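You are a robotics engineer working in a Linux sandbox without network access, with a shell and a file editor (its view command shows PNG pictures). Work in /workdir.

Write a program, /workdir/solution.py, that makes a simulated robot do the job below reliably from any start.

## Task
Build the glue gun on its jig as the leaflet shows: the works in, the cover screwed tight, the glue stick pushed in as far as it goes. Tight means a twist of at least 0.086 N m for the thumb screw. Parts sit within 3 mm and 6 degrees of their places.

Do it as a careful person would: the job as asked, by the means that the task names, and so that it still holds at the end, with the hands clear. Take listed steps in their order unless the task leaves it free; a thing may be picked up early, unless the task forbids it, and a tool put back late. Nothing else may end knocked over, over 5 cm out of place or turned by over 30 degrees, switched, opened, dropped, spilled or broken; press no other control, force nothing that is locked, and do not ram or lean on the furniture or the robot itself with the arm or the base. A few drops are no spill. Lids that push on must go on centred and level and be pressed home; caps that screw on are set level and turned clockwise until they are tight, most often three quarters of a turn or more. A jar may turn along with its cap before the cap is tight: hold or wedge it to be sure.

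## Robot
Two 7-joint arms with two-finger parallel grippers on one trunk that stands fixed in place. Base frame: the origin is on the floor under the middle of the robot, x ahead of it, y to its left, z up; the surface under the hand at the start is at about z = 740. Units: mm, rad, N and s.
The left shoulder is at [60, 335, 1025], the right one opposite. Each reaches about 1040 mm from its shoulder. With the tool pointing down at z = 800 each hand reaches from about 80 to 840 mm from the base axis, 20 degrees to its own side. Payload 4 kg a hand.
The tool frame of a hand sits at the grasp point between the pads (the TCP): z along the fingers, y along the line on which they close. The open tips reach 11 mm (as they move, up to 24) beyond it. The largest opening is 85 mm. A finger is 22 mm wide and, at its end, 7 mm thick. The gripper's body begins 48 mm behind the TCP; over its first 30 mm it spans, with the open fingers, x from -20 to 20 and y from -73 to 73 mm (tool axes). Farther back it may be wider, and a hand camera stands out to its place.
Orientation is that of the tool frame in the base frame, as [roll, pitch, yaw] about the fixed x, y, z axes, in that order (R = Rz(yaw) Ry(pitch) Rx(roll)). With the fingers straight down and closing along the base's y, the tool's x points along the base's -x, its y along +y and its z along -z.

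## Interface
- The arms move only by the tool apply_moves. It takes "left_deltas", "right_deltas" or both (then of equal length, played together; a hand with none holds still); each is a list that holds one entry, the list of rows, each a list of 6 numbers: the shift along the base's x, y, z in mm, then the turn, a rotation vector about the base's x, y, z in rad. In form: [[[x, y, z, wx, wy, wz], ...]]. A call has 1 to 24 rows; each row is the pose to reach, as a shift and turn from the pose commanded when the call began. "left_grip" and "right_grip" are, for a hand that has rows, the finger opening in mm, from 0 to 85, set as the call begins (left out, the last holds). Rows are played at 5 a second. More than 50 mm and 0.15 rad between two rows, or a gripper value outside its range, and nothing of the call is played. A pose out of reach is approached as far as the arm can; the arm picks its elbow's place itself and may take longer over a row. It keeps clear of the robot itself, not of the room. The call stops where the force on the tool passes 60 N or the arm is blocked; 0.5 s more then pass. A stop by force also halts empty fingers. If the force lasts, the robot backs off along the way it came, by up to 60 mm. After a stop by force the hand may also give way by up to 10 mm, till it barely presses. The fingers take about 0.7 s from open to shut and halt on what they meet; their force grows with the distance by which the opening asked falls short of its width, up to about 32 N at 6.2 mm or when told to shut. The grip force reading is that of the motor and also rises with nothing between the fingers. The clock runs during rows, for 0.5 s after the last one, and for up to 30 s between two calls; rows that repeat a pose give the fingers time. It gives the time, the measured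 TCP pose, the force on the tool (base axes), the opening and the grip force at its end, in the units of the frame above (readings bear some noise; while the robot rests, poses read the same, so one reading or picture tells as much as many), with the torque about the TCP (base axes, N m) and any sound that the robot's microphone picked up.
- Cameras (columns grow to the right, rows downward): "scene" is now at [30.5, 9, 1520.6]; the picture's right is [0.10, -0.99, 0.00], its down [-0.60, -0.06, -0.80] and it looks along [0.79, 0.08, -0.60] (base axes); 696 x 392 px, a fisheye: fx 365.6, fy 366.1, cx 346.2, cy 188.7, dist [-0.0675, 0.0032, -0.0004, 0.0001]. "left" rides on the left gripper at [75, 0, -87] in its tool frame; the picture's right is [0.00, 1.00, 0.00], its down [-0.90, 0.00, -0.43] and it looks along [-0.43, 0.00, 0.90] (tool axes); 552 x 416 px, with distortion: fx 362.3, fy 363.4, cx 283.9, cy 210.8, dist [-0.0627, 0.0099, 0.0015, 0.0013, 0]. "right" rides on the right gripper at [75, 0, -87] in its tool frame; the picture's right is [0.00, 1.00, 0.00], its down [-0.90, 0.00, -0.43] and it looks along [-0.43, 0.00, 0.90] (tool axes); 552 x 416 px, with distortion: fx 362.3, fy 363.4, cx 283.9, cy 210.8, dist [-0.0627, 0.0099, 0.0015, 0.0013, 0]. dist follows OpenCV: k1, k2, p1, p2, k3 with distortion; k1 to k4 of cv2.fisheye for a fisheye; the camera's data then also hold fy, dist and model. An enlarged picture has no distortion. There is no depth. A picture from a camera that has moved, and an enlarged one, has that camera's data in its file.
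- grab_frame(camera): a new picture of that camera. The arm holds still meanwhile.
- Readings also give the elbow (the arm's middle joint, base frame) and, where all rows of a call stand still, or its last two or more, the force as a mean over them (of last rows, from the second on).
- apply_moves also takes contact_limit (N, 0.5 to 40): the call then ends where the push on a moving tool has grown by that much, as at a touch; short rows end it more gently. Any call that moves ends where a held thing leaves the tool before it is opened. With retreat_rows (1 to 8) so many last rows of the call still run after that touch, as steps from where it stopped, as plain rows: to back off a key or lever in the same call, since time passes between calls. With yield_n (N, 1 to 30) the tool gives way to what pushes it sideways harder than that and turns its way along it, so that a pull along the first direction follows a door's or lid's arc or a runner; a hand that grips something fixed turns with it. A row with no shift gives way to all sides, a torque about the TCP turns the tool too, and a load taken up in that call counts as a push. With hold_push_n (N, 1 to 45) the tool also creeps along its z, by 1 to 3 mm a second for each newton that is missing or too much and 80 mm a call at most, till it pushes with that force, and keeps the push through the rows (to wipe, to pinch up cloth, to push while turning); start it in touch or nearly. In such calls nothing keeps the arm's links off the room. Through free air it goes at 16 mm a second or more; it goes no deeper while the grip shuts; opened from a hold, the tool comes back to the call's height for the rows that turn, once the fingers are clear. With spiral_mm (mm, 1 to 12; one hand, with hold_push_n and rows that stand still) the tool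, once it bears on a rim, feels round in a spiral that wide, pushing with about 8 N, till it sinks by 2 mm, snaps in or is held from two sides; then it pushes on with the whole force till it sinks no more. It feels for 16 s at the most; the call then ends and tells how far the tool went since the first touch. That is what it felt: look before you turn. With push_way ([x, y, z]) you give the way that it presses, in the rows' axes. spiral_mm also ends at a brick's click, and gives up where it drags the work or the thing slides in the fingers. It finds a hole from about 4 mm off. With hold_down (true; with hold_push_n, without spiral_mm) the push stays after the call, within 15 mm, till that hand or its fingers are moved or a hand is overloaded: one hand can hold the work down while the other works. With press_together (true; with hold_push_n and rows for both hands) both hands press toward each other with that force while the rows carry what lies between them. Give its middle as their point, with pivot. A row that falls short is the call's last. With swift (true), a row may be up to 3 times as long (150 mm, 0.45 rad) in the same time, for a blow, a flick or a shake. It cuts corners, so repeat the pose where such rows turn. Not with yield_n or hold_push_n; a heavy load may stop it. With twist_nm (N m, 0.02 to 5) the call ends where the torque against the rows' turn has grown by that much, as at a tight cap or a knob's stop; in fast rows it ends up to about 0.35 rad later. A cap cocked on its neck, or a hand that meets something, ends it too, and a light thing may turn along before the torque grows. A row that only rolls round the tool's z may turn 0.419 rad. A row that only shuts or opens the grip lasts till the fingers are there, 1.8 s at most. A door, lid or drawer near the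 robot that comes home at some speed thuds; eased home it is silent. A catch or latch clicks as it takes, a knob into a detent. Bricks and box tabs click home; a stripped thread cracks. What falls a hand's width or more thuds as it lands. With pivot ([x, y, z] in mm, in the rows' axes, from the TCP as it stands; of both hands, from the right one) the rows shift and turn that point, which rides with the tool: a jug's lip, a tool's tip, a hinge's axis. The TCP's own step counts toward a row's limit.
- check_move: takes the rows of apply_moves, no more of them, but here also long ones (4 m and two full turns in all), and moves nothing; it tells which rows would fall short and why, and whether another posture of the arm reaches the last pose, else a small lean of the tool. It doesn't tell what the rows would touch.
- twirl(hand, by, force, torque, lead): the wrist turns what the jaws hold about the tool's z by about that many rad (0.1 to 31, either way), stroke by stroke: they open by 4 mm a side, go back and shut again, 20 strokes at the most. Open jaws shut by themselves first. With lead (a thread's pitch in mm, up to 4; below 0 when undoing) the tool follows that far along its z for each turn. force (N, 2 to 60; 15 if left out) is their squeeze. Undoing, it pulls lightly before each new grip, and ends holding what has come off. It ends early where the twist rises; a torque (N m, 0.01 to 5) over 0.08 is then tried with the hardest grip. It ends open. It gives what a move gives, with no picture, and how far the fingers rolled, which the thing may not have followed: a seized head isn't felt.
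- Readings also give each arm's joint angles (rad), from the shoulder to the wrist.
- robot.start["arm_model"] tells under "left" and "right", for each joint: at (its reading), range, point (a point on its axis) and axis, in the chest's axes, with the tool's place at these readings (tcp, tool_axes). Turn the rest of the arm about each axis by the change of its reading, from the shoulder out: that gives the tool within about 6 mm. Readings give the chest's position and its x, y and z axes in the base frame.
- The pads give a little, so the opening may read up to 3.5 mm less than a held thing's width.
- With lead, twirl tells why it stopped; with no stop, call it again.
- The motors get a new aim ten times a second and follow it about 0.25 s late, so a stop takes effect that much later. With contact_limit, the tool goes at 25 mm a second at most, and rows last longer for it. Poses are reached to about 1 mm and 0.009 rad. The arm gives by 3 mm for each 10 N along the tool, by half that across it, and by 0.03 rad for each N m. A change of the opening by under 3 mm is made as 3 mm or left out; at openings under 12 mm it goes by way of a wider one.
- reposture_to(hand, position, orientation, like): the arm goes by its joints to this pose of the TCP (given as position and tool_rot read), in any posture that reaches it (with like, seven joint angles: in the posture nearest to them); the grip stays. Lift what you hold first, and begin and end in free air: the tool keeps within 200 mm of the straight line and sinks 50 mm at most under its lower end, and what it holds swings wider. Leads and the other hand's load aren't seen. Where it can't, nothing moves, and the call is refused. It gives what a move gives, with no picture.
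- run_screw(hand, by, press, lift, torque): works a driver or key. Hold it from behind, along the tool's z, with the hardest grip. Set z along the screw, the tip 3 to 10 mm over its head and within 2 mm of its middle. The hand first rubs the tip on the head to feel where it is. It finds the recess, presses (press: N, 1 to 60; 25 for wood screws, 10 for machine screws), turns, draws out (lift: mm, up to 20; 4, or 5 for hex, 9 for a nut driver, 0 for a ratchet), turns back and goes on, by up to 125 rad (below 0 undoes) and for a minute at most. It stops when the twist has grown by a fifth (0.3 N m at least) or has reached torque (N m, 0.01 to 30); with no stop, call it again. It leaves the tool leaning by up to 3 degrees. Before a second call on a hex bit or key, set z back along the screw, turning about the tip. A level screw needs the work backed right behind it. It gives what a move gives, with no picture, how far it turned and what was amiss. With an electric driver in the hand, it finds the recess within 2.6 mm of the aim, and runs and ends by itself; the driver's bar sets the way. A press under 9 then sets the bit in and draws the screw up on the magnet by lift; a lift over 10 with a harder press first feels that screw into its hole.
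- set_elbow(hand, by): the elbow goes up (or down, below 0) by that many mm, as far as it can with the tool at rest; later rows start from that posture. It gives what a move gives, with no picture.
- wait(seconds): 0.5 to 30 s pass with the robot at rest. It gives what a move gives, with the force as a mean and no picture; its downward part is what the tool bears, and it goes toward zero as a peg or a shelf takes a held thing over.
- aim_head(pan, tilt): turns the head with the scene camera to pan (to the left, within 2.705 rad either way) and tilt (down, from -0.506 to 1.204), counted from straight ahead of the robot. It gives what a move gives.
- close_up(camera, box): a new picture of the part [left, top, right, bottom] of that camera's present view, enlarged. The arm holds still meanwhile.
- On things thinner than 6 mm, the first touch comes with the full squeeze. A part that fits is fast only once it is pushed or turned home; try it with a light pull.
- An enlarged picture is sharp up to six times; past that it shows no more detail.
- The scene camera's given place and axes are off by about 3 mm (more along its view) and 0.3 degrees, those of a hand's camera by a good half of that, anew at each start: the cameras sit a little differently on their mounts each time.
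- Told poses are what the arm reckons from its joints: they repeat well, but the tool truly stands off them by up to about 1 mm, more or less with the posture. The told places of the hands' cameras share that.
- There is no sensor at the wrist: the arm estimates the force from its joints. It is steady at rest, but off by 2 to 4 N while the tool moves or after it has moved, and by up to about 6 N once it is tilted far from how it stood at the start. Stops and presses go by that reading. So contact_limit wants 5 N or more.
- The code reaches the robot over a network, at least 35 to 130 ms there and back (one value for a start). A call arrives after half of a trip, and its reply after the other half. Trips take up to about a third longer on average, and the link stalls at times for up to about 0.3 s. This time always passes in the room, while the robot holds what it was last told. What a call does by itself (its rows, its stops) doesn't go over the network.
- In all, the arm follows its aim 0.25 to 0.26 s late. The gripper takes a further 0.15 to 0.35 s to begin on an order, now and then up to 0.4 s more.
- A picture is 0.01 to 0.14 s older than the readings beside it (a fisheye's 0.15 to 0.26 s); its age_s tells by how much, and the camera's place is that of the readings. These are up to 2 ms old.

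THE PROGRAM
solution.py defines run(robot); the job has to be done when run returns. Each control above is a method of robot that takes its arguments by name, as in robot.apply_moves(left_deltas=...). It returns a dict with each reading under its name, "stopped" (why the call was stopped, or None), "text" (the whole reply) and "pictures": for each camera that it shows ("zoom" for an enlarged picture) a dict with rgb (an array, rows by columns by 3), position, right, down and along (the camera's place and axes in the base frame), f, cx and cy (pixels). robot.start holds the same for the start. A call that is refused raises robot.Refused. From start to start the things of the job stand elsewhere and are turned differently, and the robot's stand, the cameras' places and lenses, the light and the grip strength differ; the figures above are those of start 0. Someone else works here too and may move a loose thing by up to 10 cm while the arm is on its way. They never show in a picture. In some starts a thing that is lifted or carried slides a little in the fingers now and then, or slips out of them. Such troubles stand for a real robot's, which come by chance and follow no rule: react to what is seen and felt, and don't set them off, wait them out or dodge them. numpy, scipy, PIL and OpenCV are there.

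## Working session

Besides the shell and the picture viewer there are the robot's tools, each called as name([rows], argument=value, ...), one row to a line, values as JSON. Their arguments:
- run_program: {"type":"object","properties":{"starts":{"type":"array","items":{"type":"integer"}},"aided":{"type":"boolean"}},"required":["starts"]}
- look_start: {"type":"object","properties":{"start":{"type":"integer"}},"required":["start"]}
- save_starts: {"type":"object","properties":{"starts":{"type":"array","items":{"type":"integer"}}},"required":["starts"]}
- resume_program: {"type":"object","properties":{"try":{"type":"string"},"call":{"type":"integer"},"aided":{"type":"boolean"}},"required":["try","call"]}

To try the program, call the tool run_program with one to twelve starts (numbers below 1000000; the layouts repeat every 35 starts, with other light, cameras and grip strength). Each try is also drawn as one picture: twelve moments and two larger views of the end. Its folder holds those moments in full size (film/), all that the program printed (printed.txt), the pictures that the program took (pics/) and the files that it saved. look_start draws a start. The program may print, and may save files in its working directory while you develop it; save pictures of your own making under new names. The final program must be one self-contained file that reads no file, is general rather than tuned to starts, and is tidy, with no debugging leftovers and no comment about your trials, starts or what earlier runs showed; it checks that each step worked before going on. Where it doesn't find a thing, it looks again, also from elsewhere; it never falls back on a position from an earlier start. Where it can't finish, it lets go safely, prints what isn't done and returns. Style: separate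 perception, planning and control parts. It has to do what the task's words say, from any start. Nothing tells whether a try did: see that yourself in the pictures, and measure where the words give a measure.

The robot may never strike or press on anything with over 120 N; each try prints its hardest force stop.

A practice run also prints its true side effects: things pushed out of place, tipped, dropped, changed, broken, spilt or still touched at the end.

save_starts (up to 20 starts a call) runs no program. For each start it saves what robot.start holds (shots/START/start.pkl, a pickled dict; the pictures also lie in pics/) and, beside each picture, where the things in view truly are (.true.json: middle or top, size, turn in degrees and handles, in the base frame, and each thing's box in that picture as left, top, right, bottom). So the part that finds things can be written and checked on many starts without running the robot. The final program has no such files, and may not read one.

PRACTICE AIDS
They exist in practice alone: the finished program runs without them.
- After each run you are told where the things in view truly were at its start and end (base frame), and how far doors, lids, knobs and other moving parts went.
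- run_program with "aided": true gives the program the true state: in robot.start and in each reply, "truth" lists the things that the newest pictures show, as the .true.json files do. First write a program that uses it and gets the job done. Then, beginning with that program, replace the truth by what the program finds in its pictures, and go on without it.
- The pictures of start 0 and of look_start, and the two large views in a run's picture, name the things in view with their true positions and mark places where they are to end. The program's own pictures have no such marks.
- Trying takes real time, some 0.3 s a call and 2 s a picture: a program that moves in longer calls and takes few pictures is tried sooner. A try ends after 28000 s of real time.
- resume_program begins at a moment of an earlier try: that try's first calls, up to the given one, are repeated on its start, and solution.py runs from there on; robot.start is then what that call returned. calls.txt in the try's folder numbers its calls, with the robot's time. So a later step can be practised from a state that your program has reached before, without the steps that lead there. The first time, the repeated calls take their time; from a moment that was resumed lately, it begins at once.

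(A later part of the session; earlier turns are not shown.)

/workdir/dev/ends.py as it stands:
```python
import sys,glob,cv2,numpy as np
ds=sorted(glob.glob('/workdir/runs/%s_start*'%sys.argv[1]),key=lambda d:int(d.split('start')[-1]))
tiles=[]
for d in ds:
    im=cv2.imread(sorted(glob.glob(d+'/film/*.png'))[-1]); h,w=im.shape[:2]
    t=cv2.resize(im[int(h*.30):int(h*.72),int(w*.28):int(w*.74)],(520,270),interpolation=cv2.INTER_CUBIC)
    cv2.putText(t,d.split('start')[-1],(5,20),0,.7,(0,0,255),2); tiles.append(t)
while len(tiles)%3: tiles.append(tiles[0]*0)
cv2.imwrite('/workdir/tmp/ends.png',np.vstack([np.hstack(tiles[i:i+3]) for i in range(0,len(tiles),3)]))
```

run_program(starts=[58,59,60,61,62,63,64,65,66,67,68,69], aided=false)

```text
start 58: the program ran to its end; ended at 1412 s after 698 calls; force stops 0; side effects: none; picture: runs/063_start58/film.png
truly, at the start (base frame, mm): heater middle [730.0, 180.0, 758.0], turned -170.0 degrees; red stick sleeve middle [725.0, 320.0, 749.0], turned -13.0 degrees; white feed carriage middle [591.0, 237.0, 758.0], turned -178.0 degrees; black stick guide middle [693.0, 121.0, 755.0], turned -51.0 degrees; glue gun trigger middle [463.0, 94.0, 748.0], turned 114.0 degrees; power switch middle [607.0, 314.0, 749.0], turned -112.0 degrees; pilot light module middle [541.0, 264.0, 761.0], turned 72.0 degrees; battery cell middle [523.0, 185.0, 757.0], turned 5.0 degrees; charging module middle [649.0, 240.0, 757.0], turned 148.0 degrees; glue gun cover middle [608.0, -279.0, 755.0], turned -83.0 degrees; long glue stick middle [741.0, -260.0, 763.0], turned -83.0 degrees; thumb screw middle [527.0, -210.0, 761.0], turned -83.0 degrees; thumb screw middle [532.0, -254.0, 761.0], turned -83.0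 degrees; thumb screw middle [453.0, -328.0, 748.0], turned -119.0 degrees; left gun parts board middle [628.0, 210.0, 748.0], turned -90.0 degrees; glue gun jig middle [628.0, -20.0, 750.0], turned -90.0 degrees
truly, at the end (base frame, mm): heater middle [690.0, 51.0, 767.0], turned -89.0 degrees; red stick sleeve middle [690.0, 1.0, 767.0], turned 91.0 degrees; white feed carriage middle [690.0, -30.0, 767.0], turned 91.0 degrees; black stick guide middle [690.0, -80.0, 767.0], turned -89.0 degrees; glue gun trigger middle [637.0, -28.0, 765.0], turned -91.0 degrees; power switch middle [666.0, -73.0, 771.0], turned 90.0 degrees; pilot light module middle [669.0, -50.0, 770.0], turned 91.0 degrees; battery cell middle [617.0, -77.0, 766.0], turned -79.0 degrees; charging module middle [569.0, -86.0, 766.0], turned -79.0 degrees; glue gun cover middle [623.0, -27.0, 774.0], turned -90.0 degrees; long glue stick middle [690.0, -59.0, 767.0], turned -91.0 degrees; thumb screw middle [704.0, -54.0, 779.0], turned 144.0 degrees; thumb screw middle [668.0, -1.0, 779.0], turned 86.0 degrees; denim shorts middle [597.0, 564.0, 773.0], its own corners (two of the hem, then the upper outer ends) [[587.0, 518.0, 741.0], [717.0, 527.0, 741.0], [715.0, 632.0, 746.0], [567.0, 657.0, 742.0]], the middle of its top edge [673.0, 584.0, 741.0], 18% lying open; right gun parts board middle [630.0, -273.0, 752.0], turned -83.0 degrees; left gun parts board middle [628.0, 210.0, 748.0], turned -90.0 degrees
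The screw 1 has slipped out of the fingers; looking for it.

start 59: the program ran to its end; ended at 1615 s after 771 calls; force stops 0; side effects: none; picture: runs/063_start59/film.png
truly, at the start (base frame, mm): heater middle [712.0, 213.0, 758.0], turned -111.0 degrees; red stick sleeve middle [701.0, 308.0, 758.0], turned 112.0 degrees; white feed carriage middle [650.0, 255.0, 758.0], turned -90.0 degrees; black stick guide middle [610.0, 254.0, 758.0], turned -149.0 degrees; glue gun trigger middle [488.0, 190.0, 748.0], turned -92.0 degrees; power switch middle [493.0, 313.0, 746.0], turned 105.0 degrees; pilot light module middle [686.0, 349.0, 753.0], turned 112.0 degrees; battery cell middle [480.0, 229.0, 749.0], turned -138.0 degrees; charging module middle [616.0, 299.0, 757.0], turned -58.0 degrees; glue gun cover middle [617.0, -266.0, 755.0], turned -90.0 degrees; long glue stick middle [738.0, -207.0, 763.0], turned -84.0 degrees; thumb screw middle [602.0, -104.0, 751.0], turned 59.0 degrees; thumb screw middle [546.0, -113.0, 748.0], turned -146.0 degrees; thumb screw middle [458.0, -281.0, 748.0], turned -8.0 degrees; left gun parts board middle [628.0, 260.0, 748.0], turned -90.0 degrees; right gun parts board middle [628.0, -218.0, 752.0], turned -84.0 degrees
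truly, at the end (base frame, mm): heater middle [690.0, 101.0, 767.0], turned -89.0 degrees; red stick sleeve middle [690.0, 52.0, 767.0], turned 91.0 degrees; white feed carriage middle [691.0, 20.0, 767.0], turned 91.0 degrees; black stick guide middle [690.0, -30.0, 767.0], turned -90.0 degrees; glue gun trigger middle [638.0, 21.0, 765.0], turned -88.0 degrees; power switch middle [667.0, -24.0, 771.0], turned -89.0 degrees; pilot light module middle [670.0, 0.0, 770.0], turned -179.0 degrees; battery cell middle [617.0, -27.0, 766.0], turned 101.0 degrees; charging module middle [569.0, -36.0, 766.0], turned 101.0 degrees; glue gun cover middle [624.0, 24.0, 774.0], turned -90.0 degrees; thumb screw middle [704.0, -4.0, 779.0], turned 95.0 degrees; thumb screw middle [668.0, 50.0, 779.0], turned 23.0 degrees; denim shorts middle [597.0, 614.0, 773.0], its own corners (two of the hem, then the upper outer ends) [[587.0, 568.0, 741.0], [717.0, 577.0, 741.0], [715.0, 682.0, 746.0], [567.0, 707.0, 742.0]], the middle of its top edge [673.0, 634.0, 741.0], 18% lying open; right gun parts board middle [628.0, -219.0, 752.0], turned -84.0 degrees; left gun parts board middle [628.0, 260.0, 748.0], turned -90.0 degrees; yellow backdrop cloth middle [632.0, -607.0, 767.0], its own corners [[569.0, -503.0, 741.0], [634.0, -563.0, 741.0], [693.0, -661.0, 769.0], [672.0, -554.0, 757.0]], 18% lying open

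start 60: the program ran to its end; ended at 1645 s after 806 calls; force stops 0; side effects: none; picture: runs/063_start60/film.png
truly, at the start (base frame, mm): heater middle [765.0, 201.0, 758.0], turned -99.0 degrees; red stick sleeve middle [642.0, 294.0, 758.0], turned 172.0 degrees; white feed carriage middle [716.0, 269.0, 758.0], turned -55.0 degrees; black stick guide middle [697.0, 192.0, 758.0], turned 92.0 degrees; glue gun trigger middle [511.0, 153.0, 748.0], turned 76.0 degrees; power switch middle [698.0, 368.0, 746.0], turned 10.0 degrees; pilot light module middle [733.0, 329.0, 761.0], turned -85.0 degrees; battery cell middle [525.0, 255.0, 749.0], turned -121.0 degrees; charging module middle [654.0, 332.0, 757.0], turned 105.0 degrees; glue gun cover middle [666.0, -229.0, 755.0], turned -90.0 degrees; long glue stick middle [799.0, -225.0, 763.0], turned -90.0 degrees; thumb screw middle [590.0, -110.0, 748.0], turned -19.0 degrees; thumb screw middle [593.0, -195.0, 761.0], turned -90.0 degrees; thumb screw middle [555.0, -256.0, 748.0], turned -86.0 degrees; right gun parts board middle [688.0, -225.0, 752.0], turned -90.0 degrees; glue gun housing middle [673.0, 22.0, 765.0], turned -90.0 degrees
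truly, at the end (base frame, mm): heater middle [740.0, 101.0, 767.0], turned -89.0 degrees; red stick sleeve middle [740.0, 51.0, 767.0], turned -90.0 degrees; white feed carriage middle [740.0, 20.0, 767.0], turned -89.0 degrees; black stick guide middle [740.0, -30.0, 767.0], turned 90.0 degrees; glue gun trigger middle [687.0, 22.0, 765.0], turned -89.0 degrees; power switch middle [716.0, -23.0, 771.0], turned -89.0 degrees; pilot light module middle [719.0, 0.0, 770.0], turned -89.0 degrees; battery cell middle [667.0, -27.0, 766.0], turned 101.0 degrees; charging module middle [619.0, -36.0, 766.0], turned -79.0 degrees; glue gun cover middle [673.0, 24.0, 774.0], turned -89.0 degrees; long glue stick middle [740.0, -9.0, 767.0], turned -91.0 degrees; thumb screw middle [718.0, 49.0, 779.0], turned 158.0 degrees; thumb screw middle [754.0, -4.0, 779.0], turned 153.0 degrees; denim shorts middle [647.0, 614.0, 773.0], its own corners (two of the hem, then the upper outer ends) [[637.0, 568.0, 741.0], [767.0, 577.0, 741.0], [765.0, 682.0, 746.0], [617.0, 707.0, 742.0]], the middle of its top edge [723.0, 634.0, 741.0], 18% lying open
The screw 1 has slipped out of the fingers; looking for it.

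start 61: the program ran to its end; ended at 1709 s after 838 calls; force stops 0; side effects: none; picture: runs/063_start61/film.png
truly, at the start (base frame, mm): heater middle [756.0, 266.0, 758.0], turned -92.0 degrees; red stick sleeve middle [789.0, 227.0, 758.0], turned 97.0 degrees; white feed carriage middle [704.0, 291.0, 758.0], turned -92.0 degrees; black stick guide middle [702.0, 241.0, 758.0], turned -92.0 degrees; glue gun trigger middle [513.0, 220.0, 748.0], turned -35.0 degrees; power switch middle [822.0, 356.0, 749.0], turned 18.0 degrees; pilot light module middle [556.0, 349.0, 745.0], turned 1.0 degrees; battery cell middle [518.0, 289.0, 749.0], turned -68.0 degrees; charging module middle [641.0, 343.0, 757.0], turned -68.0 degrees; glue gun cover middle [659.0, -172.0, 755.0], turned -83.0 degrees; long glue stick middle [791.0, -154.0, 763.0], turned -83.0 degrees; thumb screw middle [578.0, -103.0, 761.0], turned -83.0 degrees; thumb screw middle [583.0, -148.0, 761.0], turned -83.0 degrees; thumb screw middle [588.0, -192.0, 761.0], turned -83.0 degrees; left gun parts board middle [682.0, 297.0, 748.0], turned -92.0 degrees; right gun parts board middle [681.0, -166.0, 752.0], turned -83.0 degrees
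truly, at the end (base frame, mm): heater middle [739.0, 151.0, 767.0], turned -89.0 degrees; red stick sleeve middle [740.0, 102.0, 767.0], turned 91.0 degrees; white feed carriage middle [740.0, 70.0, 767.0], turned 91.0 degrees; black stick guide middle [741.0, 20.0, 767.0], turned -90.0 degrees; glue gun trigger middle [687.0, 71.0, 765.0], turned -88.0 degrees; power switch middle [717.0, 27.0, 771.0], turned -89.0 degrees; pilot light module middle [719.0, 51.0, 770.0], turned 1.0 degrees; battery cell middle [667.0, 23.0, 766.0], turned -79.0 degrees; charging module middle [619.0, 14.0, 766.0], turned 102.0 degrees; glue gun cover middle [673.0, 73.0, 774.0], turned -89.0 degrees; long glue stick middle [741.0, 41.0, 767.0], turned 90.0 degrees; thumb screw middle [718.0, 100.0, 779.0], turned -62.0 degrees; left gun parts board middle [682.0, 297.0, 748.0], turned -92.0 degrees; denim shorts middle [647.0, 664.0, 773.0], its own corners (two of the hem, then the upper outer ends) [[636.0, 619.0, 741.0], [767.0, 627.0, 741.0], [765.0, 732.0, 746.0], [617.0, 757.0, 742.0]], the middle of its top edge [723.0, 684.0, 741.0], 18% lying open; right gun parts board middle [681.0, -166.0, 752.0], turned -83.0 degrees
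The switch has slipped out of the fingers; looking for it.

start 62: the program ran to its end; ended at 1578 s after 844 calls; force stops 0; side effects: none; picture: runs/063_start62/film.png
truly, at the start (base frame, mm): heater middle [706.0, 215.0, 758.0], turned -171.0 degrees; red stick sleeve middle [588.0, 281.0, 758.0], turned -47.0 degrees; white feed carriage middle [639.0, 232.0, 758.0], turned 175.0 degrees; black stick guide middle [671.0, 159.0, 758.0], turned -82.0 degrees; glue gun trigger middle [479.0, 131.0, 748.0], turned -117.0 degrees; power switch middle [587.0, 246.0, 762.0], turned -95.0 degrees; pilot light module middle [734.0, 276.0, 761.0], turned -110.0 degrees; battery cell middle [586.0, 135.0, 757.0], turned 116.0 degrees; charging module middle [511.0, 285.0, 749.0], turned 72.0 degrees; glue gun cover middle [616.0, -278.0, 755.0], turned -90.0 degrees; long glue stick middle [749.0, -275.0, 763.0], turned -90.0 degrees; thumb screw middle [607.0, -176.0, 750.0], turned 122.0 degrees; thumb screw middle [534.0, -155.0, 748.0], turned 142.0 degrees; thumb screw middle [524.0, -384.0, 748.0], turned 137.0 degrees; glue gun housing middle [623.0, -27.0, 765.0], turned -90.0 degrees; glue gun jig middle [628.0, -20.0, 750.0], turned -90.0 degrees
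truly, at the end (base frame, mm): heater middle [689.0, 51.0, 767.0], turned -89.0 degrees; red stick sleeve middle [690.0, 2.0, 767.0], turned -89.0 degrees; white feed carriage middle [690.0, -30.0, 767.0], turned -89.0 degrees; black stick guide middle [690.0, -80.0, 767.0], turned -90.0 degrees; glue gun trigger middle [638.0, -29.0, 765.0], turned -88.0 degrees; power switch middle [667.0, -73.0, 771.0], turned 91.0 degrees; pilot light module middle [669.0, -50.0, 770.0], turned -179.0 degrees; battery cell middle [617.0, -77.0, 766.0], turned 101.0 degrees; charging module middle [569.0, -86.0, 766.0], turned -79.0 degrees; glue gun cover middle [623.0, -27.0, 774.0], turned -90.0 degrees; thumb screw middle [704.0, -54.0, 779.0], turned 25.0 degrees; thumb screw middle [668.0, 0.0, 779.0], turned 51.0 degrees; denim shorts middle [597.0, 564.0, 773.0], its own corners (two of the hem, then the upper outer ends) [[587.0, 518.0, 741.0], [717.0, 527.0, 741.0], [715.0, 632.0, 746.0], [567.0, 657.0, 742.0]], the middle of its top edge [673.0, 584.0, 741.0], 18% lying open; right gun parts board middle [637.0, -275.0, 752.0], turned -90.0 degrees; yellow backdrop cloth middle [632.0, -657.0, 767.0], its own corners [[569.0, -553.0, 741.0], [634.0, -613.0, 741.0], [693.0, -711.0, 769.0], [672.0, -604.0, 757.0]], 18% lying open; left gun parts board middle [641.0, 210.0, 748.0], turned -82.0 degrees
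The screw 1 has slipped out of the fingers; looking for it.

start 63: the program ran to its end; ended at 1743 s after 848 calls; force stops 0; side effects: none; picture: runs/063_start63/film.png
truly, at the start (base frame, mm): heater middle [753.0, 182.0, 758.0], turned -90.0 degrees; red stick sleeve middle [715.0, 302.0, 750.0], turned 2.0 degrees; white feed carriage middle [699.0, 214.0, 758.0], turned -79.0 degrees; black stick guide middle [689.0, 169.0, 758.0], turned -155.0 degrees; glue gun trigger middle [533.0, 146.0, 748.0], turned 24.0 degrees; power switch middle [812.0, 304.0, 746.0], turned -51.0 degrees; pilot light module middle [750.0, 260.0, 761.0], turned -90.0 degrees; battery cell middle [552.0, 211.0, 754.0], turned 80.0 degrees; charging module middle [540.0, 268.0, 750.0], turned -99.0 degrees; glue gun cover middle [666.0, -278.0, 755.0], turned -90.0 degrees; long glue stick middle [800.0, -275.0, 763.0], turned -90.0 degrees; thumb screw middle [642.0, -163.0, 748.0], turned -123.0 degrees; thumb screw middle [709.0, -148.0, 748.0], turned 52.0 degrees; thumb screw middle [538.0, -329.0, 748.0], turned -50.0 degrees; left gun parts board middle [678.0, 210.0, 748.0], turned -90.0 degrees; right gun parts board middle [688.0, -275.0, 752.0], turned -90.0 degrees
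truly, at the end (base frame, mm): heater middle [739.0, 51.0, 767.0], turned -89.0 degrees; red stick sleeve middle [740.0, 1.0, 767.0], turned 90.0 degrees; white feed carriage middle [740.0, -30.0, 767.0], turned -89.0 degrees; black stick guide middle [740.0, -80.0, 767.0], turned -90.0 degrees; glue gun trigger middle [687.0, -28.0, 765.0], turned -89.0 degrees; power switch middle [717.0, -73.0, 771.0], turned -89.0 degrees; pilot light module middle [719.0, -50.0, 770.0], turned -89.0 degrees; battery cell middle [667.0, -76.0, 766.0], turned -79.0 degrees; charging module middle [619.0, -86.0, 766.0], turned 101.0 degrees; glue gun cover middle [673.0, -26.0, 774.0], turned -90.0 degrees; thumb screw middle [754.0, -54.0, 779.0], turned 30.0 degrees; thumb screw middle [718.0, 0.0, 779.0], turned 67.0 degrees; denim shorts middle [647.0, 564.0, 773.0], its own corners (two of the hem, then the upper outer ends) [[637.0, 519.0, 741.0], [767.0, 527.0, 741.0], [765.0, 632.0, 746.0], [617.0, 657.0, 742.0]], the middle of its top edge [723.0, 584.0, 741.0], 18% lying open; right gun parts board middle [688.0, -275.0, 752.0], turned -90.0 degrees
The cell has slipped out of the fingers; looking for it.

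start 64: the program ran to its end; ended at 1643 s after 770 calls; force stops 0; side effects: none; picture: runs/063_start64/film.png
truly, at the start (base frame, mm): heater middle [768.0, 305.0, 758.0], turned -102.0 degrees; red stick sleeve middle [709.0, 406.0, 749.0], turned 83.0 degrees; white feed carriage middle [700.0, 305.0, 758.0], turned -90.0 degrees; black stick guide middle [685.0, 269.0, 758.0], turned -2.0 degrees; glue gun trigger middle [626.0, 260.0, 756.0], turned -90.0 degrees; power switch middle [648.0, 360.0, 762.0], turned -90.0 degrees; pilot light module middle [750.0, 360.0, 761.0], turned -90.0 degrees; battery cell middle [538.0, 316.0, 749.0], turned 10.0 degrees; charging module middle [561.0, 399.0, 749.0], turned 136.0 degrees; glue gun cover middle [666.0, -178.0, 755.0], turned -90.0 degrees; long glue stick middle [799.0, -175.0, 763.0], turned -90.0 degrees; thumb screw middle [722.0, -63.0, 751.0], turned 77.0 degrees; thumb screw middle [572.0, -57.0, 748.0], turned 101.0 degrees; thumb screw middle [536.0, -196.0, 748.0], turned -54.0 degrees; left gun parts board middle [678.0, 310.0, 748.0], turned -90.0 degrees; glue gun jig middle [678.0, 80.0, 750.0], turned -90.0 degrees
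truly, at the end (base frame, mm): heater middle [739.0, 151.0, 767.0], turned -89.0 degrees; red stick sleeve middle [740.0, 102.0, 767.0], turned 91.0 degrees; white feed carriage middle [741.0, 70.0, 767.0], turned -89.0 degrees; black stick guide middle [741.0, 20.0, 767.0], turned 90.0 degrees; glue gun trigger middle [687.0, 72.0, 765.0], turned -89.0 degrees; power switch middle [716.0, 26.0, 771.0], turned -90.0 degrees; pilot light module middle [720.0, 50.0, 770.0], turned -89.0 degrees; battery cell middle [667.0, 23.0, 766.0], turned -79.0 degrees; charging module middle [619.0, 14.0, 766.0], turned -79.0 degrees; glue gun cover middle [673.0, 74.0, 774.0], turned -89.0 degrees; thumb screw middle [718.0, 100.0, 779.0], turned 139.0 degrees; left gun parts board middle [678.0, 310.0, 748.0], turned -90.0 degrees; denim shorts middle [647.0, 664.0, 773.0], its own corners (two of the hem, then the upper outer ends) [[636.0, 619.0, 741.0], [767.0, 627.0, 741.0], [765.0, 732.0, 746.0], [617.0, 757.0, 742.0]], the middle of its top edge [723.0, 684.0, 741.0], 18% lying open

start 65: the program ran to its end; ended at 1570 s after 797 calls; force stops 0; side effects: none; picture: runs/063_start65/film.png
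truly, at the start (base frame, mm): heater middle [747.0, 288.0, 758.0], turned 70.0 degrees; red stick sleeve middle [697.0, 387.0, 758.0], turned 1.0 degrees; white feed carriage middle [700.0, 305.0, 758.0], turned -90.0 degrees; black stick guide middle [645.0, 282.0, 758.0], turned -67.0 degrees; glue gun trigger middle [523.0, 166.0, 748.0], turned -145.0 degrees; power switch middle [736.0, 363.0, 762.0], turned -150.0 degrees; pilot light module middle [796.0, 339.0, 753.0], turned -90.0 degrees; battery cell middle [511.0, 257.0, 749.0], turned -149.0 degrees; charging module middle [558.0, 371.0, 753.0], turned -19.0 degrees; glue gun cover middle [667.0, -184.0, 755.0], turned -92.0 degrees; long glue stick middle [801.0, -186.0, 763.0], turned -92.0 degrees; thumb screw middle [598.0, -103.0, 761.0], turned -92.0 degrees; thumb screw middle [596.0, -148.0, 761.0], turned -92.0 degrees; thumb screw middle [528.0, -224.0, 748.0], turned 77.0 degrees; right gun parts board middle [690.0, -182.0, 752.0], turned -92.0 degrees; left gun parts board middle [678.0, 310.0, 748.0], turned -90.0 degrees
truly, at the end (base frame, mm): heater middle [739.0, 151.0, 767.0], turned -89.0 degrees; red stick sleeve middle [740.0, 101.0, 767.0], turned 91.0 degrees; white feed carriage middle [741.0, 70.0, 767.0], turned 91.0 degrees; black stick guide middle [740.0, 20.0, 767.0], turned -90.0 degrees; glue gun trigger middle [687.0, 73.0, 765.0], turned -92.0 degrees; power switch middle [716.0, 27.0, 771.0], turned -89.0 degrees; pilot light module middle [719.0, 50.0, 770.0], turned -179.0 degrees; battery cell middle [667.0, 23.0, 766.0], turned -79.0 degrees; charging module middle [619.0, 14.0, 766.0], turned 101.0 degrees; glue gun cover middle [672.0, 74.0, 774.0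], turned -89.0 degrees; long glue stick middle [740.0, 41.0, 767.0], turned -90.0 degrees; thumb screw middle [754.0, 46.0, 779.0], turned -164.0 degrees; thumb screw middle [718.0, 100.0, 779.0], turned 129.0 degrees; left gun parts board middle [678.0, 310.0, 748.0], turned -90.0 degrees; denim shorts middle [647.0, 664.0, 773.0], its own corners (two of the hem, then the upper outer ends) [[636.0, 619.0, 741.0], [767.0, 627.0, 741.0], [765.0, 732.0, 746.0], [617.0, 757.0, 742.0]], the middle of its top edge [723.0, 684.0, 741.0], 18% lying open

start 66: the program ran to its end; ended at 1773 s after 879 calls; force stops 0; side effects: none; picture: runs/063_start66/film.png
truly, at the start (base frame, mm): heater middle [733.0, 242.0, 758.0], turned 93.0 degrees; red stick sleeve middle [629.0, 357.0, 749.0], turned -150.0 degrees; white feed carriage middle [712.0, 158.0, 748.0], turned -65.0 degrees; black stick guide middle [650.0, 205.0, 758.0], turned -90.0 degrees; glue gun trigger middle [587.0, 201.0, 756.0], turned -123.0 degrees; power switch middle [529.0, 365.0, 749.0], turned 96.0 degrees; pilot light module middle [509.0, 281.0, 753.0], turned 22.0 degrees; battery cell middle [484.0, 237.0, 749.0], turned 81.0 degrees; charging module middle [718.0, 356.0, 745.0], turned -9.0 degrees; glue gun cover middle [616.0, -229.0, 755.0], turned -90.0 degrees; long glue stick middle [749.0, -225.0, 763.0], turned -90.0 degrees; thumb screw middle [636.0, -109.0, 748.0], turned 54.0 degrees; thumb screw middle [695.0, -115.0, 748.0], turned -142.0 degrees; thumb screw middle [474.0, -263.0, 748.0], turned 164.0 degrees; left gun parts board middle [628.0, 260.0, 748.0], turned -90.0 degrees; denim shorts middle [597.0, 614.0, 773.0], its own corners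 (two of the hem, then the upper outer ends) [[587.0, 568.0, 741.0], [717.0, 577.0, 741.0], [715.0, 682.0, 746.0], [567.0, 707.0, 742.0]], the middle of its top edge [673.0, 634.0, 741.0], 18% lying open
truly, at the end (base frame, mm): heater middle [690.0, 100.0, 767.0], turned -90.0 degrees; red stick sleeve middle [690.0, 50.0, 767.0], turned 90.0 degrees; black stick guide middle [690.0, -31.0, 767.0], turned 90.0 degrees; glue gun trigger middle [637.0, 21.0, 765.0], turned -89.0 degrees; power switch middle [666.0, -25.0, 771.0], turned 90.0 degrees; pilot light module middle [669.0, -1.0, 770.0], turned -90.0 degrees; battery cell middle [617.0, -28.0, 766.0], turned -79.0 degrees; charging module middle [568.0, -36.0, 766.0], turned -79.0 degrees; glue gun cover middle [623.0, 23.0, 774.0], turned -90.0 degrees; thumb screw middle [704.0, -5.0, 779.0], turned 67.0 degrees; thumb screw middle [668.0, 49.0, 779.0], turned 132.0 degrees; denim shorts middle [597.0, 614.0, 773.0], its own corners (two of the hem, then the upper outer ends) [[587.0, 568.0, 741.0], [717.0, 577.0, 741.0], [715.0, 682.0, 746.0], [567.0, 707.0, 742.0]], the middle of its top edge [673.0, 634.0, 741.0], 18% lying open; right gun parts board middle [638.0, -225.0, 752.0], turned -90.0 degrees; left gun parts board middle [628.0, 260.0, 748.0], turned -90.0 degrees; yellow backdrop cloth middle [632.0, -608.0, 767.0], its own corners [[569.0, -503.0, 741.0], [634.0, -564.0, 741.0], [693.0, -661.0, 769.0], [671.0, -554.0, 757.0]], 18% lying open
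The screw 1 has slipped out of the fingers; looking for it.

start 67: the program ran to its end; ended at 1873 s after 900 calls; force stops 0; side effects: none; picture: runs/063_start67/film.png
truly, at the start (base frame, mm): heater middle [781.0, 150.0, 758.0], turned -105.0 degrees; red stick sleeve middle [700.0, 205.0, 758.0], turned -90.0 degrees; white feed carriage middle [680.0, 154.0, 758.0], turned 39.0 degrees; black stick guide middle [697.0, 89.0, 758.0], turned 129.0 degrees; glue gun trigger middle [602.0, 90.0, 755.0], turned 157.0 degrees; power switch middle [625.0, 233.0, 762.0], turned -90.0 degrees; pilot light module middle [596.0, 238.0, 761.0], turned -86.0 degrees; battery cell middle [522.0, 163.0, 749.0], turned -95.0 degrees; charging module middle [702.0, 250.0, 749.0], turned 167.0 degrees; glue gun cover middle [663.0, -325.0, 755.0], turned -97.0 degrees; long glue stick middle [795.0, -337.0, 763.0], turned -97.0 degrees; thumb screw middle [752.0, -217.0, 748.0], turned 42.0 degrees; thumb screw middle [594.0, -283.0, 761.0], turned -97.0 degrees; thumb screw middle [512.0, -364.0, 748.0], turned -119.0 degrees; right gun parts board middle [685.0, -324.0, 752.0], turned -97.0 degrees; glue gun housing middle [673.0, -77.0, 765.0], turned -90.0 degrees
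truly, at the end (base frame, mm): heater middle [739.0, 1.0, 767.0], turned -89.0 degrees; red stick sleeve middle [740.0, -49.0, 767.0], turned -90.0 degrees; white feed carriage middle [740.0, -80.0, 767.0], turned 92.0 degrees; black stick guide middle [740.0, -130.0, 767.0], turned 90.0 degrees; glue gun trigger middle [688.0, -79.0, 765.0], turned -87.0 degrees; power switch middle [717.0, -124.0, 771.0], turned 91.0 degrees; pilot light module middle [720.0, -100.0, 770.0], turned 91.0 degrees; battery cell middle [667.0, -127.0, 766.0], turned 101.0 degrees; charging module middle [619.0, -136.0, 766.0], turned 101.0 degrees; glue gun cover middle [673.0, -77.0, 774.0], turned -89.0 degrees; long glue stick middle [740.0, -109.0, 767.0], turned 90.0 degrees; thumb screw middle [754.0, -104.0, 779.0], turned 122.0 degrees; thumb screw middle [718.0, -50.0, 779.0], turned 118.0 degrees; denim shorts middle [647.0, 514.0, 773.0], its own corners (two of the hem, then the upper outer ends) [[637.0, 469.0, 741.0], [767.0, 477.0, 741.0], [765.0, 582.0, 746.0], [617.0, 607.0, 742.0]], the middle of its top edge [723.0, 534.0, 741.0], 18% lying open; right gun parts board middle [684.0, -324.0, 752.0], turned -97.0 degrees

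start 68: the program ran to its end; ended at 1486 s after 748 calls; force stops 0; side effects: none; picture: runs/063_start68/film.png
truly, at the start (base frame, mm): heater middle [703.0, 132.0, 758.0], turned -90.0 degrees; red stick sleeve middle [571.0, 265.0, 749.0], turned 65.0 degrees; white feed carriage middle [613.0, 183.0, 758.0], turned -70.0 degrees; black stick guide middle [650.0, 105.0, 758.0], turned -90.0 degrees; glue gun trigger middle [499.0, 161.0, 752.0], turned 44.0 degrees; power switch middle [739.0, 258.0, 746.0], turned -36.0 degrees; pilot light module middle [727.0, 204.0, 761.0], turned -58.0 degrees; battery cell middle [539.0, 67.0, 749.0], turned -85.0 degrees; charging module middle [522.0, 249.0, 749.0], turned 163.0 degrees; glue gun cover middle [616.0, -329.0, 755.0], turned -90.0 degrees; long glue stick middle [749.0, -325.0, 763.0], turned -90.0 degrees; thumb screw middle [543.0, -250.0, 761.0], turned -90.0 degrees; thumb screw middle [579.0, -207.0, 748.0], turned 161.0 degrees; thumb screw middle [475.0, -411.0, 748.0], turned -55.0 degrees; right gun parts board middle [638.0, -325.0, 752.0], turned -90.0 degrees; glue gun housing middle [623.0, -78.0, 765.0], turned -90.0 degrees
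truly, at the end (base frame, mm): heater middle [690.0, 1.0, 767.0], turned -89.0 degrees; red stick sleeve middle [690.0, -49.0, 767.0], turned -90.0 degrees; white feed carriage middle [690.0, -81.0, 767.0], turned -89.0 degrees; black stick guide middle [690.0, -130.0, 767.0], turned -90.0 degrees; glue gun trigger middle [637.0, -79.0, 765.0], turned -89.0 degrees; power switch middle [667.0, -124.0, 771.0], turned -88.0 degrees; pilot light module middle [670.0, -100.0, 770.0], turned -88.0 degrees; battery cell middle [617.0, -127.0, 766.0], turned 101.0 degrees; charging module middle [569.0, -136.0, 766.0], turned -79.0 degrees; glue gun cover middle [623.0, -77.0, 774.0], turned -89.0 degrees; long glue stick middle [690.0, -109.0, 767.0], turned -91.0 degrees; thumb screw middle [668.0, -51.0, 779.0], turned 101.0 degrees; thumb screw middle [704.0, -104.0, 779.0], turned 99.0 degrees; denim shorts middle [597.0, 514.0, 773.0], its own corners (two of the hem, then the upper outer ends) [[587.0, 468.0, 741.0], [717.0, 477.0, 741.0], [715.0, 582.0, 746.0], [567.0, 607.0, 742.0]], the middle of its top edge [673.0, 534.0, 741.0], 18% lying open; right gun parts board middle [638.0, -325.0, 752.0], turned -90.0 degrees; left gun parts board middle [628.0, 160.0, 748.0], turned -90.0 degrees
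The screw 2 has slipped out of the fingers; looking for it.

start 69: the program ran to its end; ended at 1511 s after 767 calls; force stops 0; side effects: none; picture: runs/063_start69/film.png
truly, at the start (base frame, mm): heater middle [723.0, 147.0, 758.0], turned -166.0 degrees; red stick sleeve middle [522.0, 197.0, 758.0], turned 76.0 degrees; white feed carriage middle [650.0, 155.0, 758.0], turned -90.0 degrees; black stick guide middle [650.0, 105.0, 758.0], turned -90.0 degrees; glue gun trigger middle [495.0, 96.0, 748.0], turned -2.0 degrees; power switch middle [498.0, 259.0, 746.0], turned -145.0 degrees; pilot light module middle [646.0, 208.0, 761.0], turned -106.0 degrees; battery cell middle [580.0, 89.0, 757.0], turned -132.0 degrees; charging module middle [736.0, 238.0, 757.0], turned -134.0 degrees; glue gun cover middle [616.0, -328.0, 755.0], turned -90.0 degrees; long glue stick middle [749.0, -325.0, 763.0], turned -90.0 degrees; thumb screw middle [543.0, -250.0, 761.0], turned -90.0 degrees; thumb screw middle [612.0, -208.0, 748.0], turned 65.0 degrees; thumb screw middle [554.0, -441.0, 748.0], turned 113.0 degrees; left gun parts board middle [628.0, 160.0, 748.0], turned -90.0 degrees; right gun parts board middle [638.0, -325.0, 752.0], turned -90.0 degrees
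truly, at the end (base frame, mm): heater middle [690.0, 1.0, 767.0], turned -89.0 degrees; red stick sleeve middle [690.0, -49.0, 767.0], turned -89.0 degrees; white feed carriage middle [690.0, -80.0, 767.0], turned -91.0 degrees; black stick guide middle [690.0, -130.0, 767.0], turned -90.0 degrees; glue gun trigger middle [637.0, -78.0, 765.0], turned -89.0 degrees; power switch middle [666.0, -123.0, 771.0], turned 91.0 degrees; pilot light module middle [670.0, -100.0, 770.0], turned -179.0 degrees; battery cell middle [617.0, -127.0, 766.0], turned -79.0 degrees; charging module middle [569.0, -136.0, 766.0], turned 101.0 degrees; glue gun cover middle [623.0, -76.0, 774.0], turned -90.0 degrees; thumb screw middle [704.0, -104.0, 779.0], turned 124.0 degrees; thumb screw middle [668.0, -51.0, 779.0], turned 94.0 degrees; denim shorts middle [597.0, 514.0, 773.0], its own corners (two of the hem, then the upper outer ends) [[587.0, 468.0, 741.0], [717.0, 477.0, 741.0], [715.0, 582.0, 746.0], [567.0, 607.0, 742.0]], the middle of its top edge [673.0, 534.0, 741.0], 18% lying open; right gun parts board middle [638.0, -325.0, 752.0], turned -90.0 degrees; left gun parts board middle [628.0, 160.0, 748.0], turned -90.0 degrees
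The trigger has slipped out of the fingers; looking for it.
```

```bash
cd /workdir && python dev/ends.py 063 && ls -la tmp/ends.png && md5sum solution.py && ls
```

```text
-rw-r--r-- 1 agent agent 1483321 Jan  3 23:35 tmp/ends.png
b87a25a67651367e5fe23baa50103db1  solution.py
__pycache__
data
dev
old
pics
runs
shots
solution.py
src
start0
tmp
```

View /workdir/tmp/ends.png

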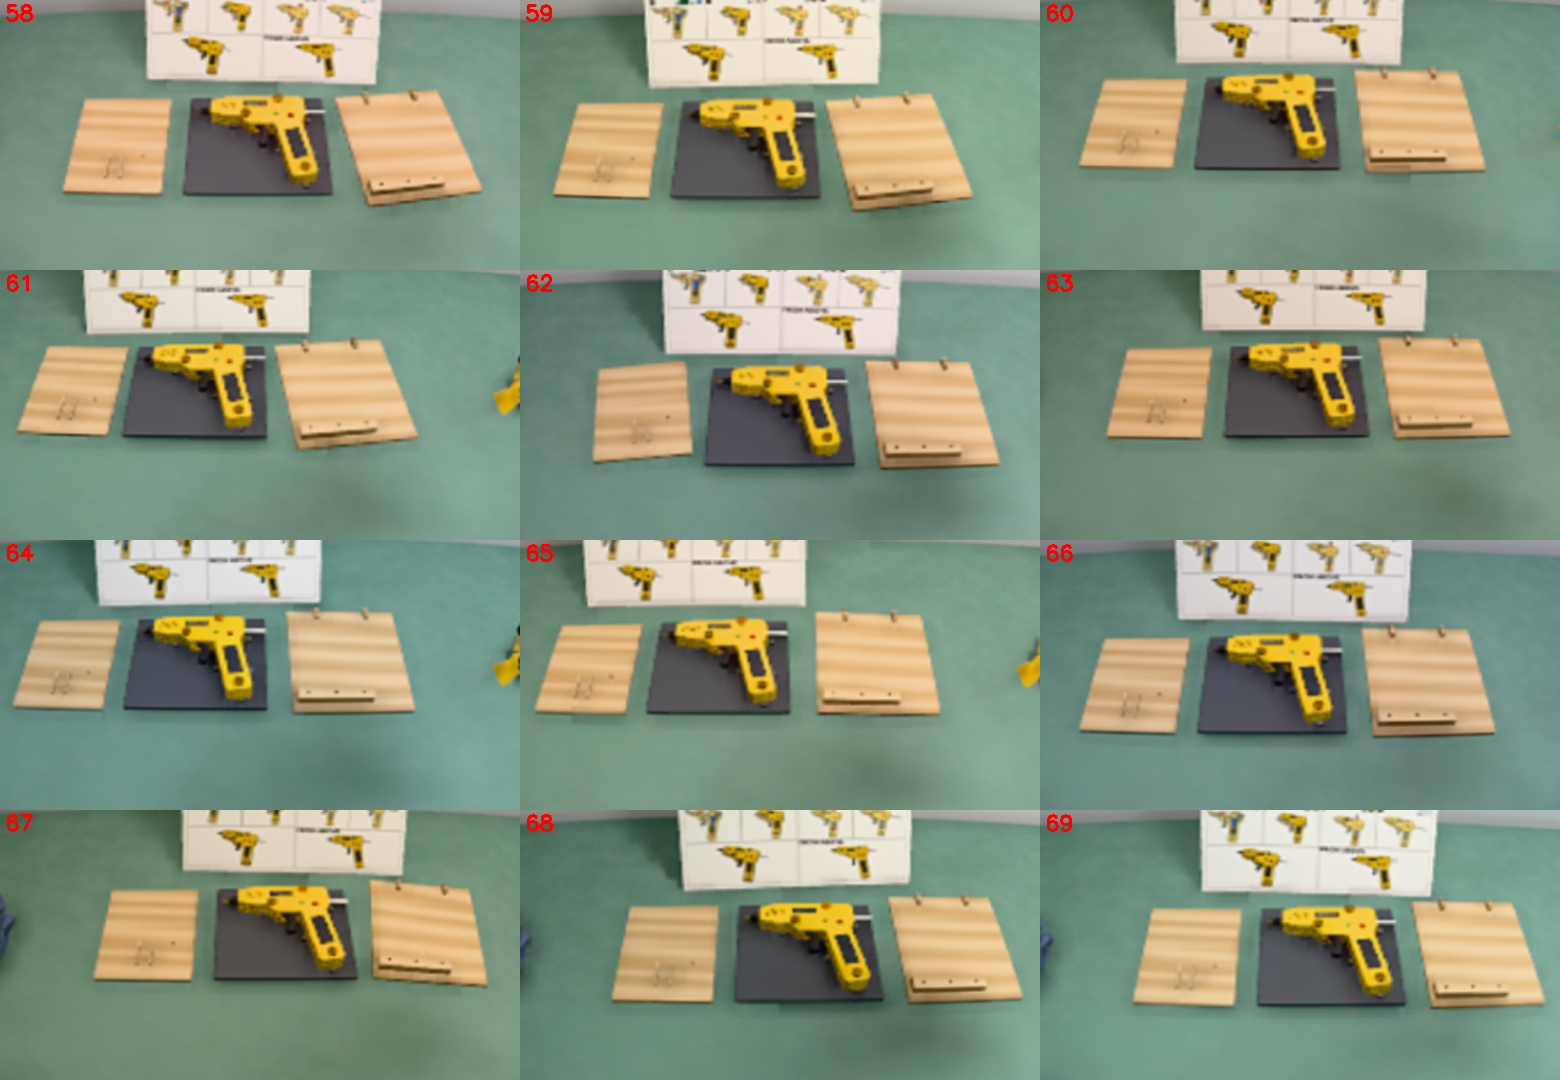

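```bash
cd /workdir && cat dev/ends.py && cat dev/pics.py && ls runs | tail -20 && cat runs/063_start66/printed.txt | tail -30
```

```text
import sys,glob,cv2,numpy as np
ds=sorted(glob.glob('/workdir/runs/%s_start*'%sys.argv[1]),key=lambda d:int(d.split('start')[-1]))
tiles=[]
for d in ds:
    im=cv2.imread(sorted(glob.glob(d+'/film/*.png'))[-1]); h,w=im.shape[:2]
    t=cv2.resize(im[int(h*.30):int(h*.72),int(w*.28):int(w*.74)],(520,270),interpolation=cv2.INTER_CUBIC)
    cv2.putText(t,d.split('start')[-1],(5,20),0,.7,(0,0,255),2); tiles.append(t)
while len(tiles)%3: tiles.append(tiles[0]*0)
cv2.imwrite('/workdir/tmp/ends.png',np.vstack([np.hstack(tiles[i:i+3]) for i in range(0,len(tiles),3)]))
import sys,glob,cv2,numpy as np
d='/workdir/runs/'+sys.argv[1]+'/pics/'; cols=int(sys.argv[2]); tiles=[]
for n in sys.argv[3:]:
    im=cv2.imread(glob.glob(d+'%03d_*.png'%int(n))[0]); w=1560//cols
    t=cv2.resize(im,(w,int(w*.755)),interpolation=cv2.INTER_AREA); cv2.putText(t,n,(5,20),0,.7,(0,0,255),2); tiles.append(t)
while len(tiles)%cols: tiles.append(tiles[0]*0)
cv2.imwrite('/workdir/tmp/a.png',np.vstack([np.hstack(tiles[i:i+cols]) for i in range(0,len(tiles),cols)]))
060_start29
060_start30
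060_start31
060_start32
060_start33
060_start34
061_start25
062_start25
063_start58
063_start59
063_start60
063_start61
063_start62
063_start63
063_start64
063_start65
063_start66
063_start67
063_start68
063_start69
The screw 1 has slipped out of the fingers; looking for it.
```

```bash
cd /workdir && ls runs/063_start66/pics/*.png | xargs -n1 basename | tr '\n' ' '; echo; ls runs/063_start66 runs/063_start66/film; grep -n "twirl" runs/063_start66/calls.txt | head -20
```

```text
000_left.png 000_right.png 000_scene.png 004_zoom.png 006_zoom.png 008_zoom.png 009_zoom.png 012_zoom.png 014_zoom.png 017_scene.png 018_zoom.png 019_zoom.png 020_zoom.png 021_zoom.png 023_zoom.png 024_zoom.png 025_zoom.png 026_zoom.png 027_zoom.png 030_zoom.png 032_zoom.png 036_zoom.png 037_zoom.png 038_zoom.png 039_zoom.png 040_zoom.png 041_zoom.png 042_zoom.png 043_zoom.png 045_zoom.png 046_zoom.png 047_zoom.png 048_zoom.png 049_zoom.png 050_zoom.png 051_zoom.png 053_zoom.png 054_zoom.png 055_zoom.png 056_zoom.png 057_zoom.png 058_zoom.png 061_zoom.png 063_zoom.png 066_zoom.png 074_zoom.png 086_zoom.png 088_zoom.png 091_zoom.png 094_zoom.png 096_zoom.png 103_zoom.png 111_zoom.png 114_zoom.png 116_zoom.png 118_zoom.png 121_zoom.png 128_zoom.png 136_zoom.png 138_zoom.png 140_zoom.png 142_zoom.png 145_zoom.png 150_zoom.png 158_zoom.png 160_zoom.png 163_zoom.png 169_zoom.png 209_zoom.png 233_zoom.png 235_zoom.png 237_zoom.png 240_zoom.png 242_zoom.png 247_zoom.png 255_zoom.png 257_zoom.png 259_zoom.png 261_zoom.png 264_zoom.png 269_zoom.png 276_zoom.png 279_zoom.png 281_zoom.png 287_zoom.png 295_zoom.png 297_zoom.png 299_zoom.png 301_zoom.png 304_zoom.png 309_zoom.png 316_zoom.png 318_zoom.png 321_zoom.png 323_zoom.png 326_zoom.png 333_zoom.png 340_zoom.png 342_zoom.png 344_zoom.png 351_zoom.png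 358_zoom.png 360_zoom.png 362_zoom.png 364_zoom.png 367_zoom.png 373_zoom.png 380_zoom.png 382_zoom.png 389_zoom.png 391_zoom.png 393_zoom.png 396_zoom.png 398_zoom.png 401_zoom.png 403_zoom.png 405_zoom.png 407_zoom.png 409_zoom.png 411_zoom.png 413_zoom.png 415_zoom.png 417_zoom.png 419_zoom.png 422_zoom.png 424_zoom.png 426_zoom.png 428_zoom.png 430_zoom.png 432_zoom.png 434_zoom.png 436_zoom.png 439_zoom.png 444_zoom.png 449_zoom.png 474_zoom.png 476_zoom.png 478_zoom.png 483_zoom.png 516_zoom.png 518_zoom.png 520_zoom.png 522_zoom.png 524_zoom.png 530_zoom.png 541_zoom.png 543_zoom.png 547_zoom.png 618_zoom.png 623_zoom.png 626_zoom.png 628_zoom.png 630_zoom.png 633_zoom.png 638_zoom.png 643_zoom.png 650_zoom.png 652_zoom.png 655_zoom.png 661_zoom.png 672_zoom.png 674_zoom.png 676_zoom.png 755_zoom.png 760_zoom.png 763_zoom.png 765_zoom.png 767_zoom.png 770_zoom.png 773_zoom.png 778_zoom.png 785_zoom.png 787_zoom.png 790_zoom.png 795_zoom.png 802_zoom.png 804_zoom.png 807_zoom.png 877_zoom.png 882_zoom.png 885_zoom.png 887_zoom.png 889_zoom.png 891_zoom.png 895_zoom.png 900_zoom.png 922_zoom.png 925_zoom.png 927_zoom.png 929_zoom.png 931_zoom.png 936_zoom.png 938_zoom.png 
runs/063_start66:
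calls.txt
film
film.png
pics
printed.txt
solution.py

runs/063_start66/film:
00_0s.png
01_40s.png
02_118s.png
03_179s.png
04_291s.png
05_403s.png
06_618s.png
07_862s.png
08_1066s.png
09_1254s.png
10_1548s.png
11_1773s.png
```

```bash
cd /workdir && python dev/pics.py 063_start66 4 393 396 398 401 403 405 407 409 411 413 415 417 && cmp solution.py runs/063_start66/solution.py && echo same
```

```text
same
```

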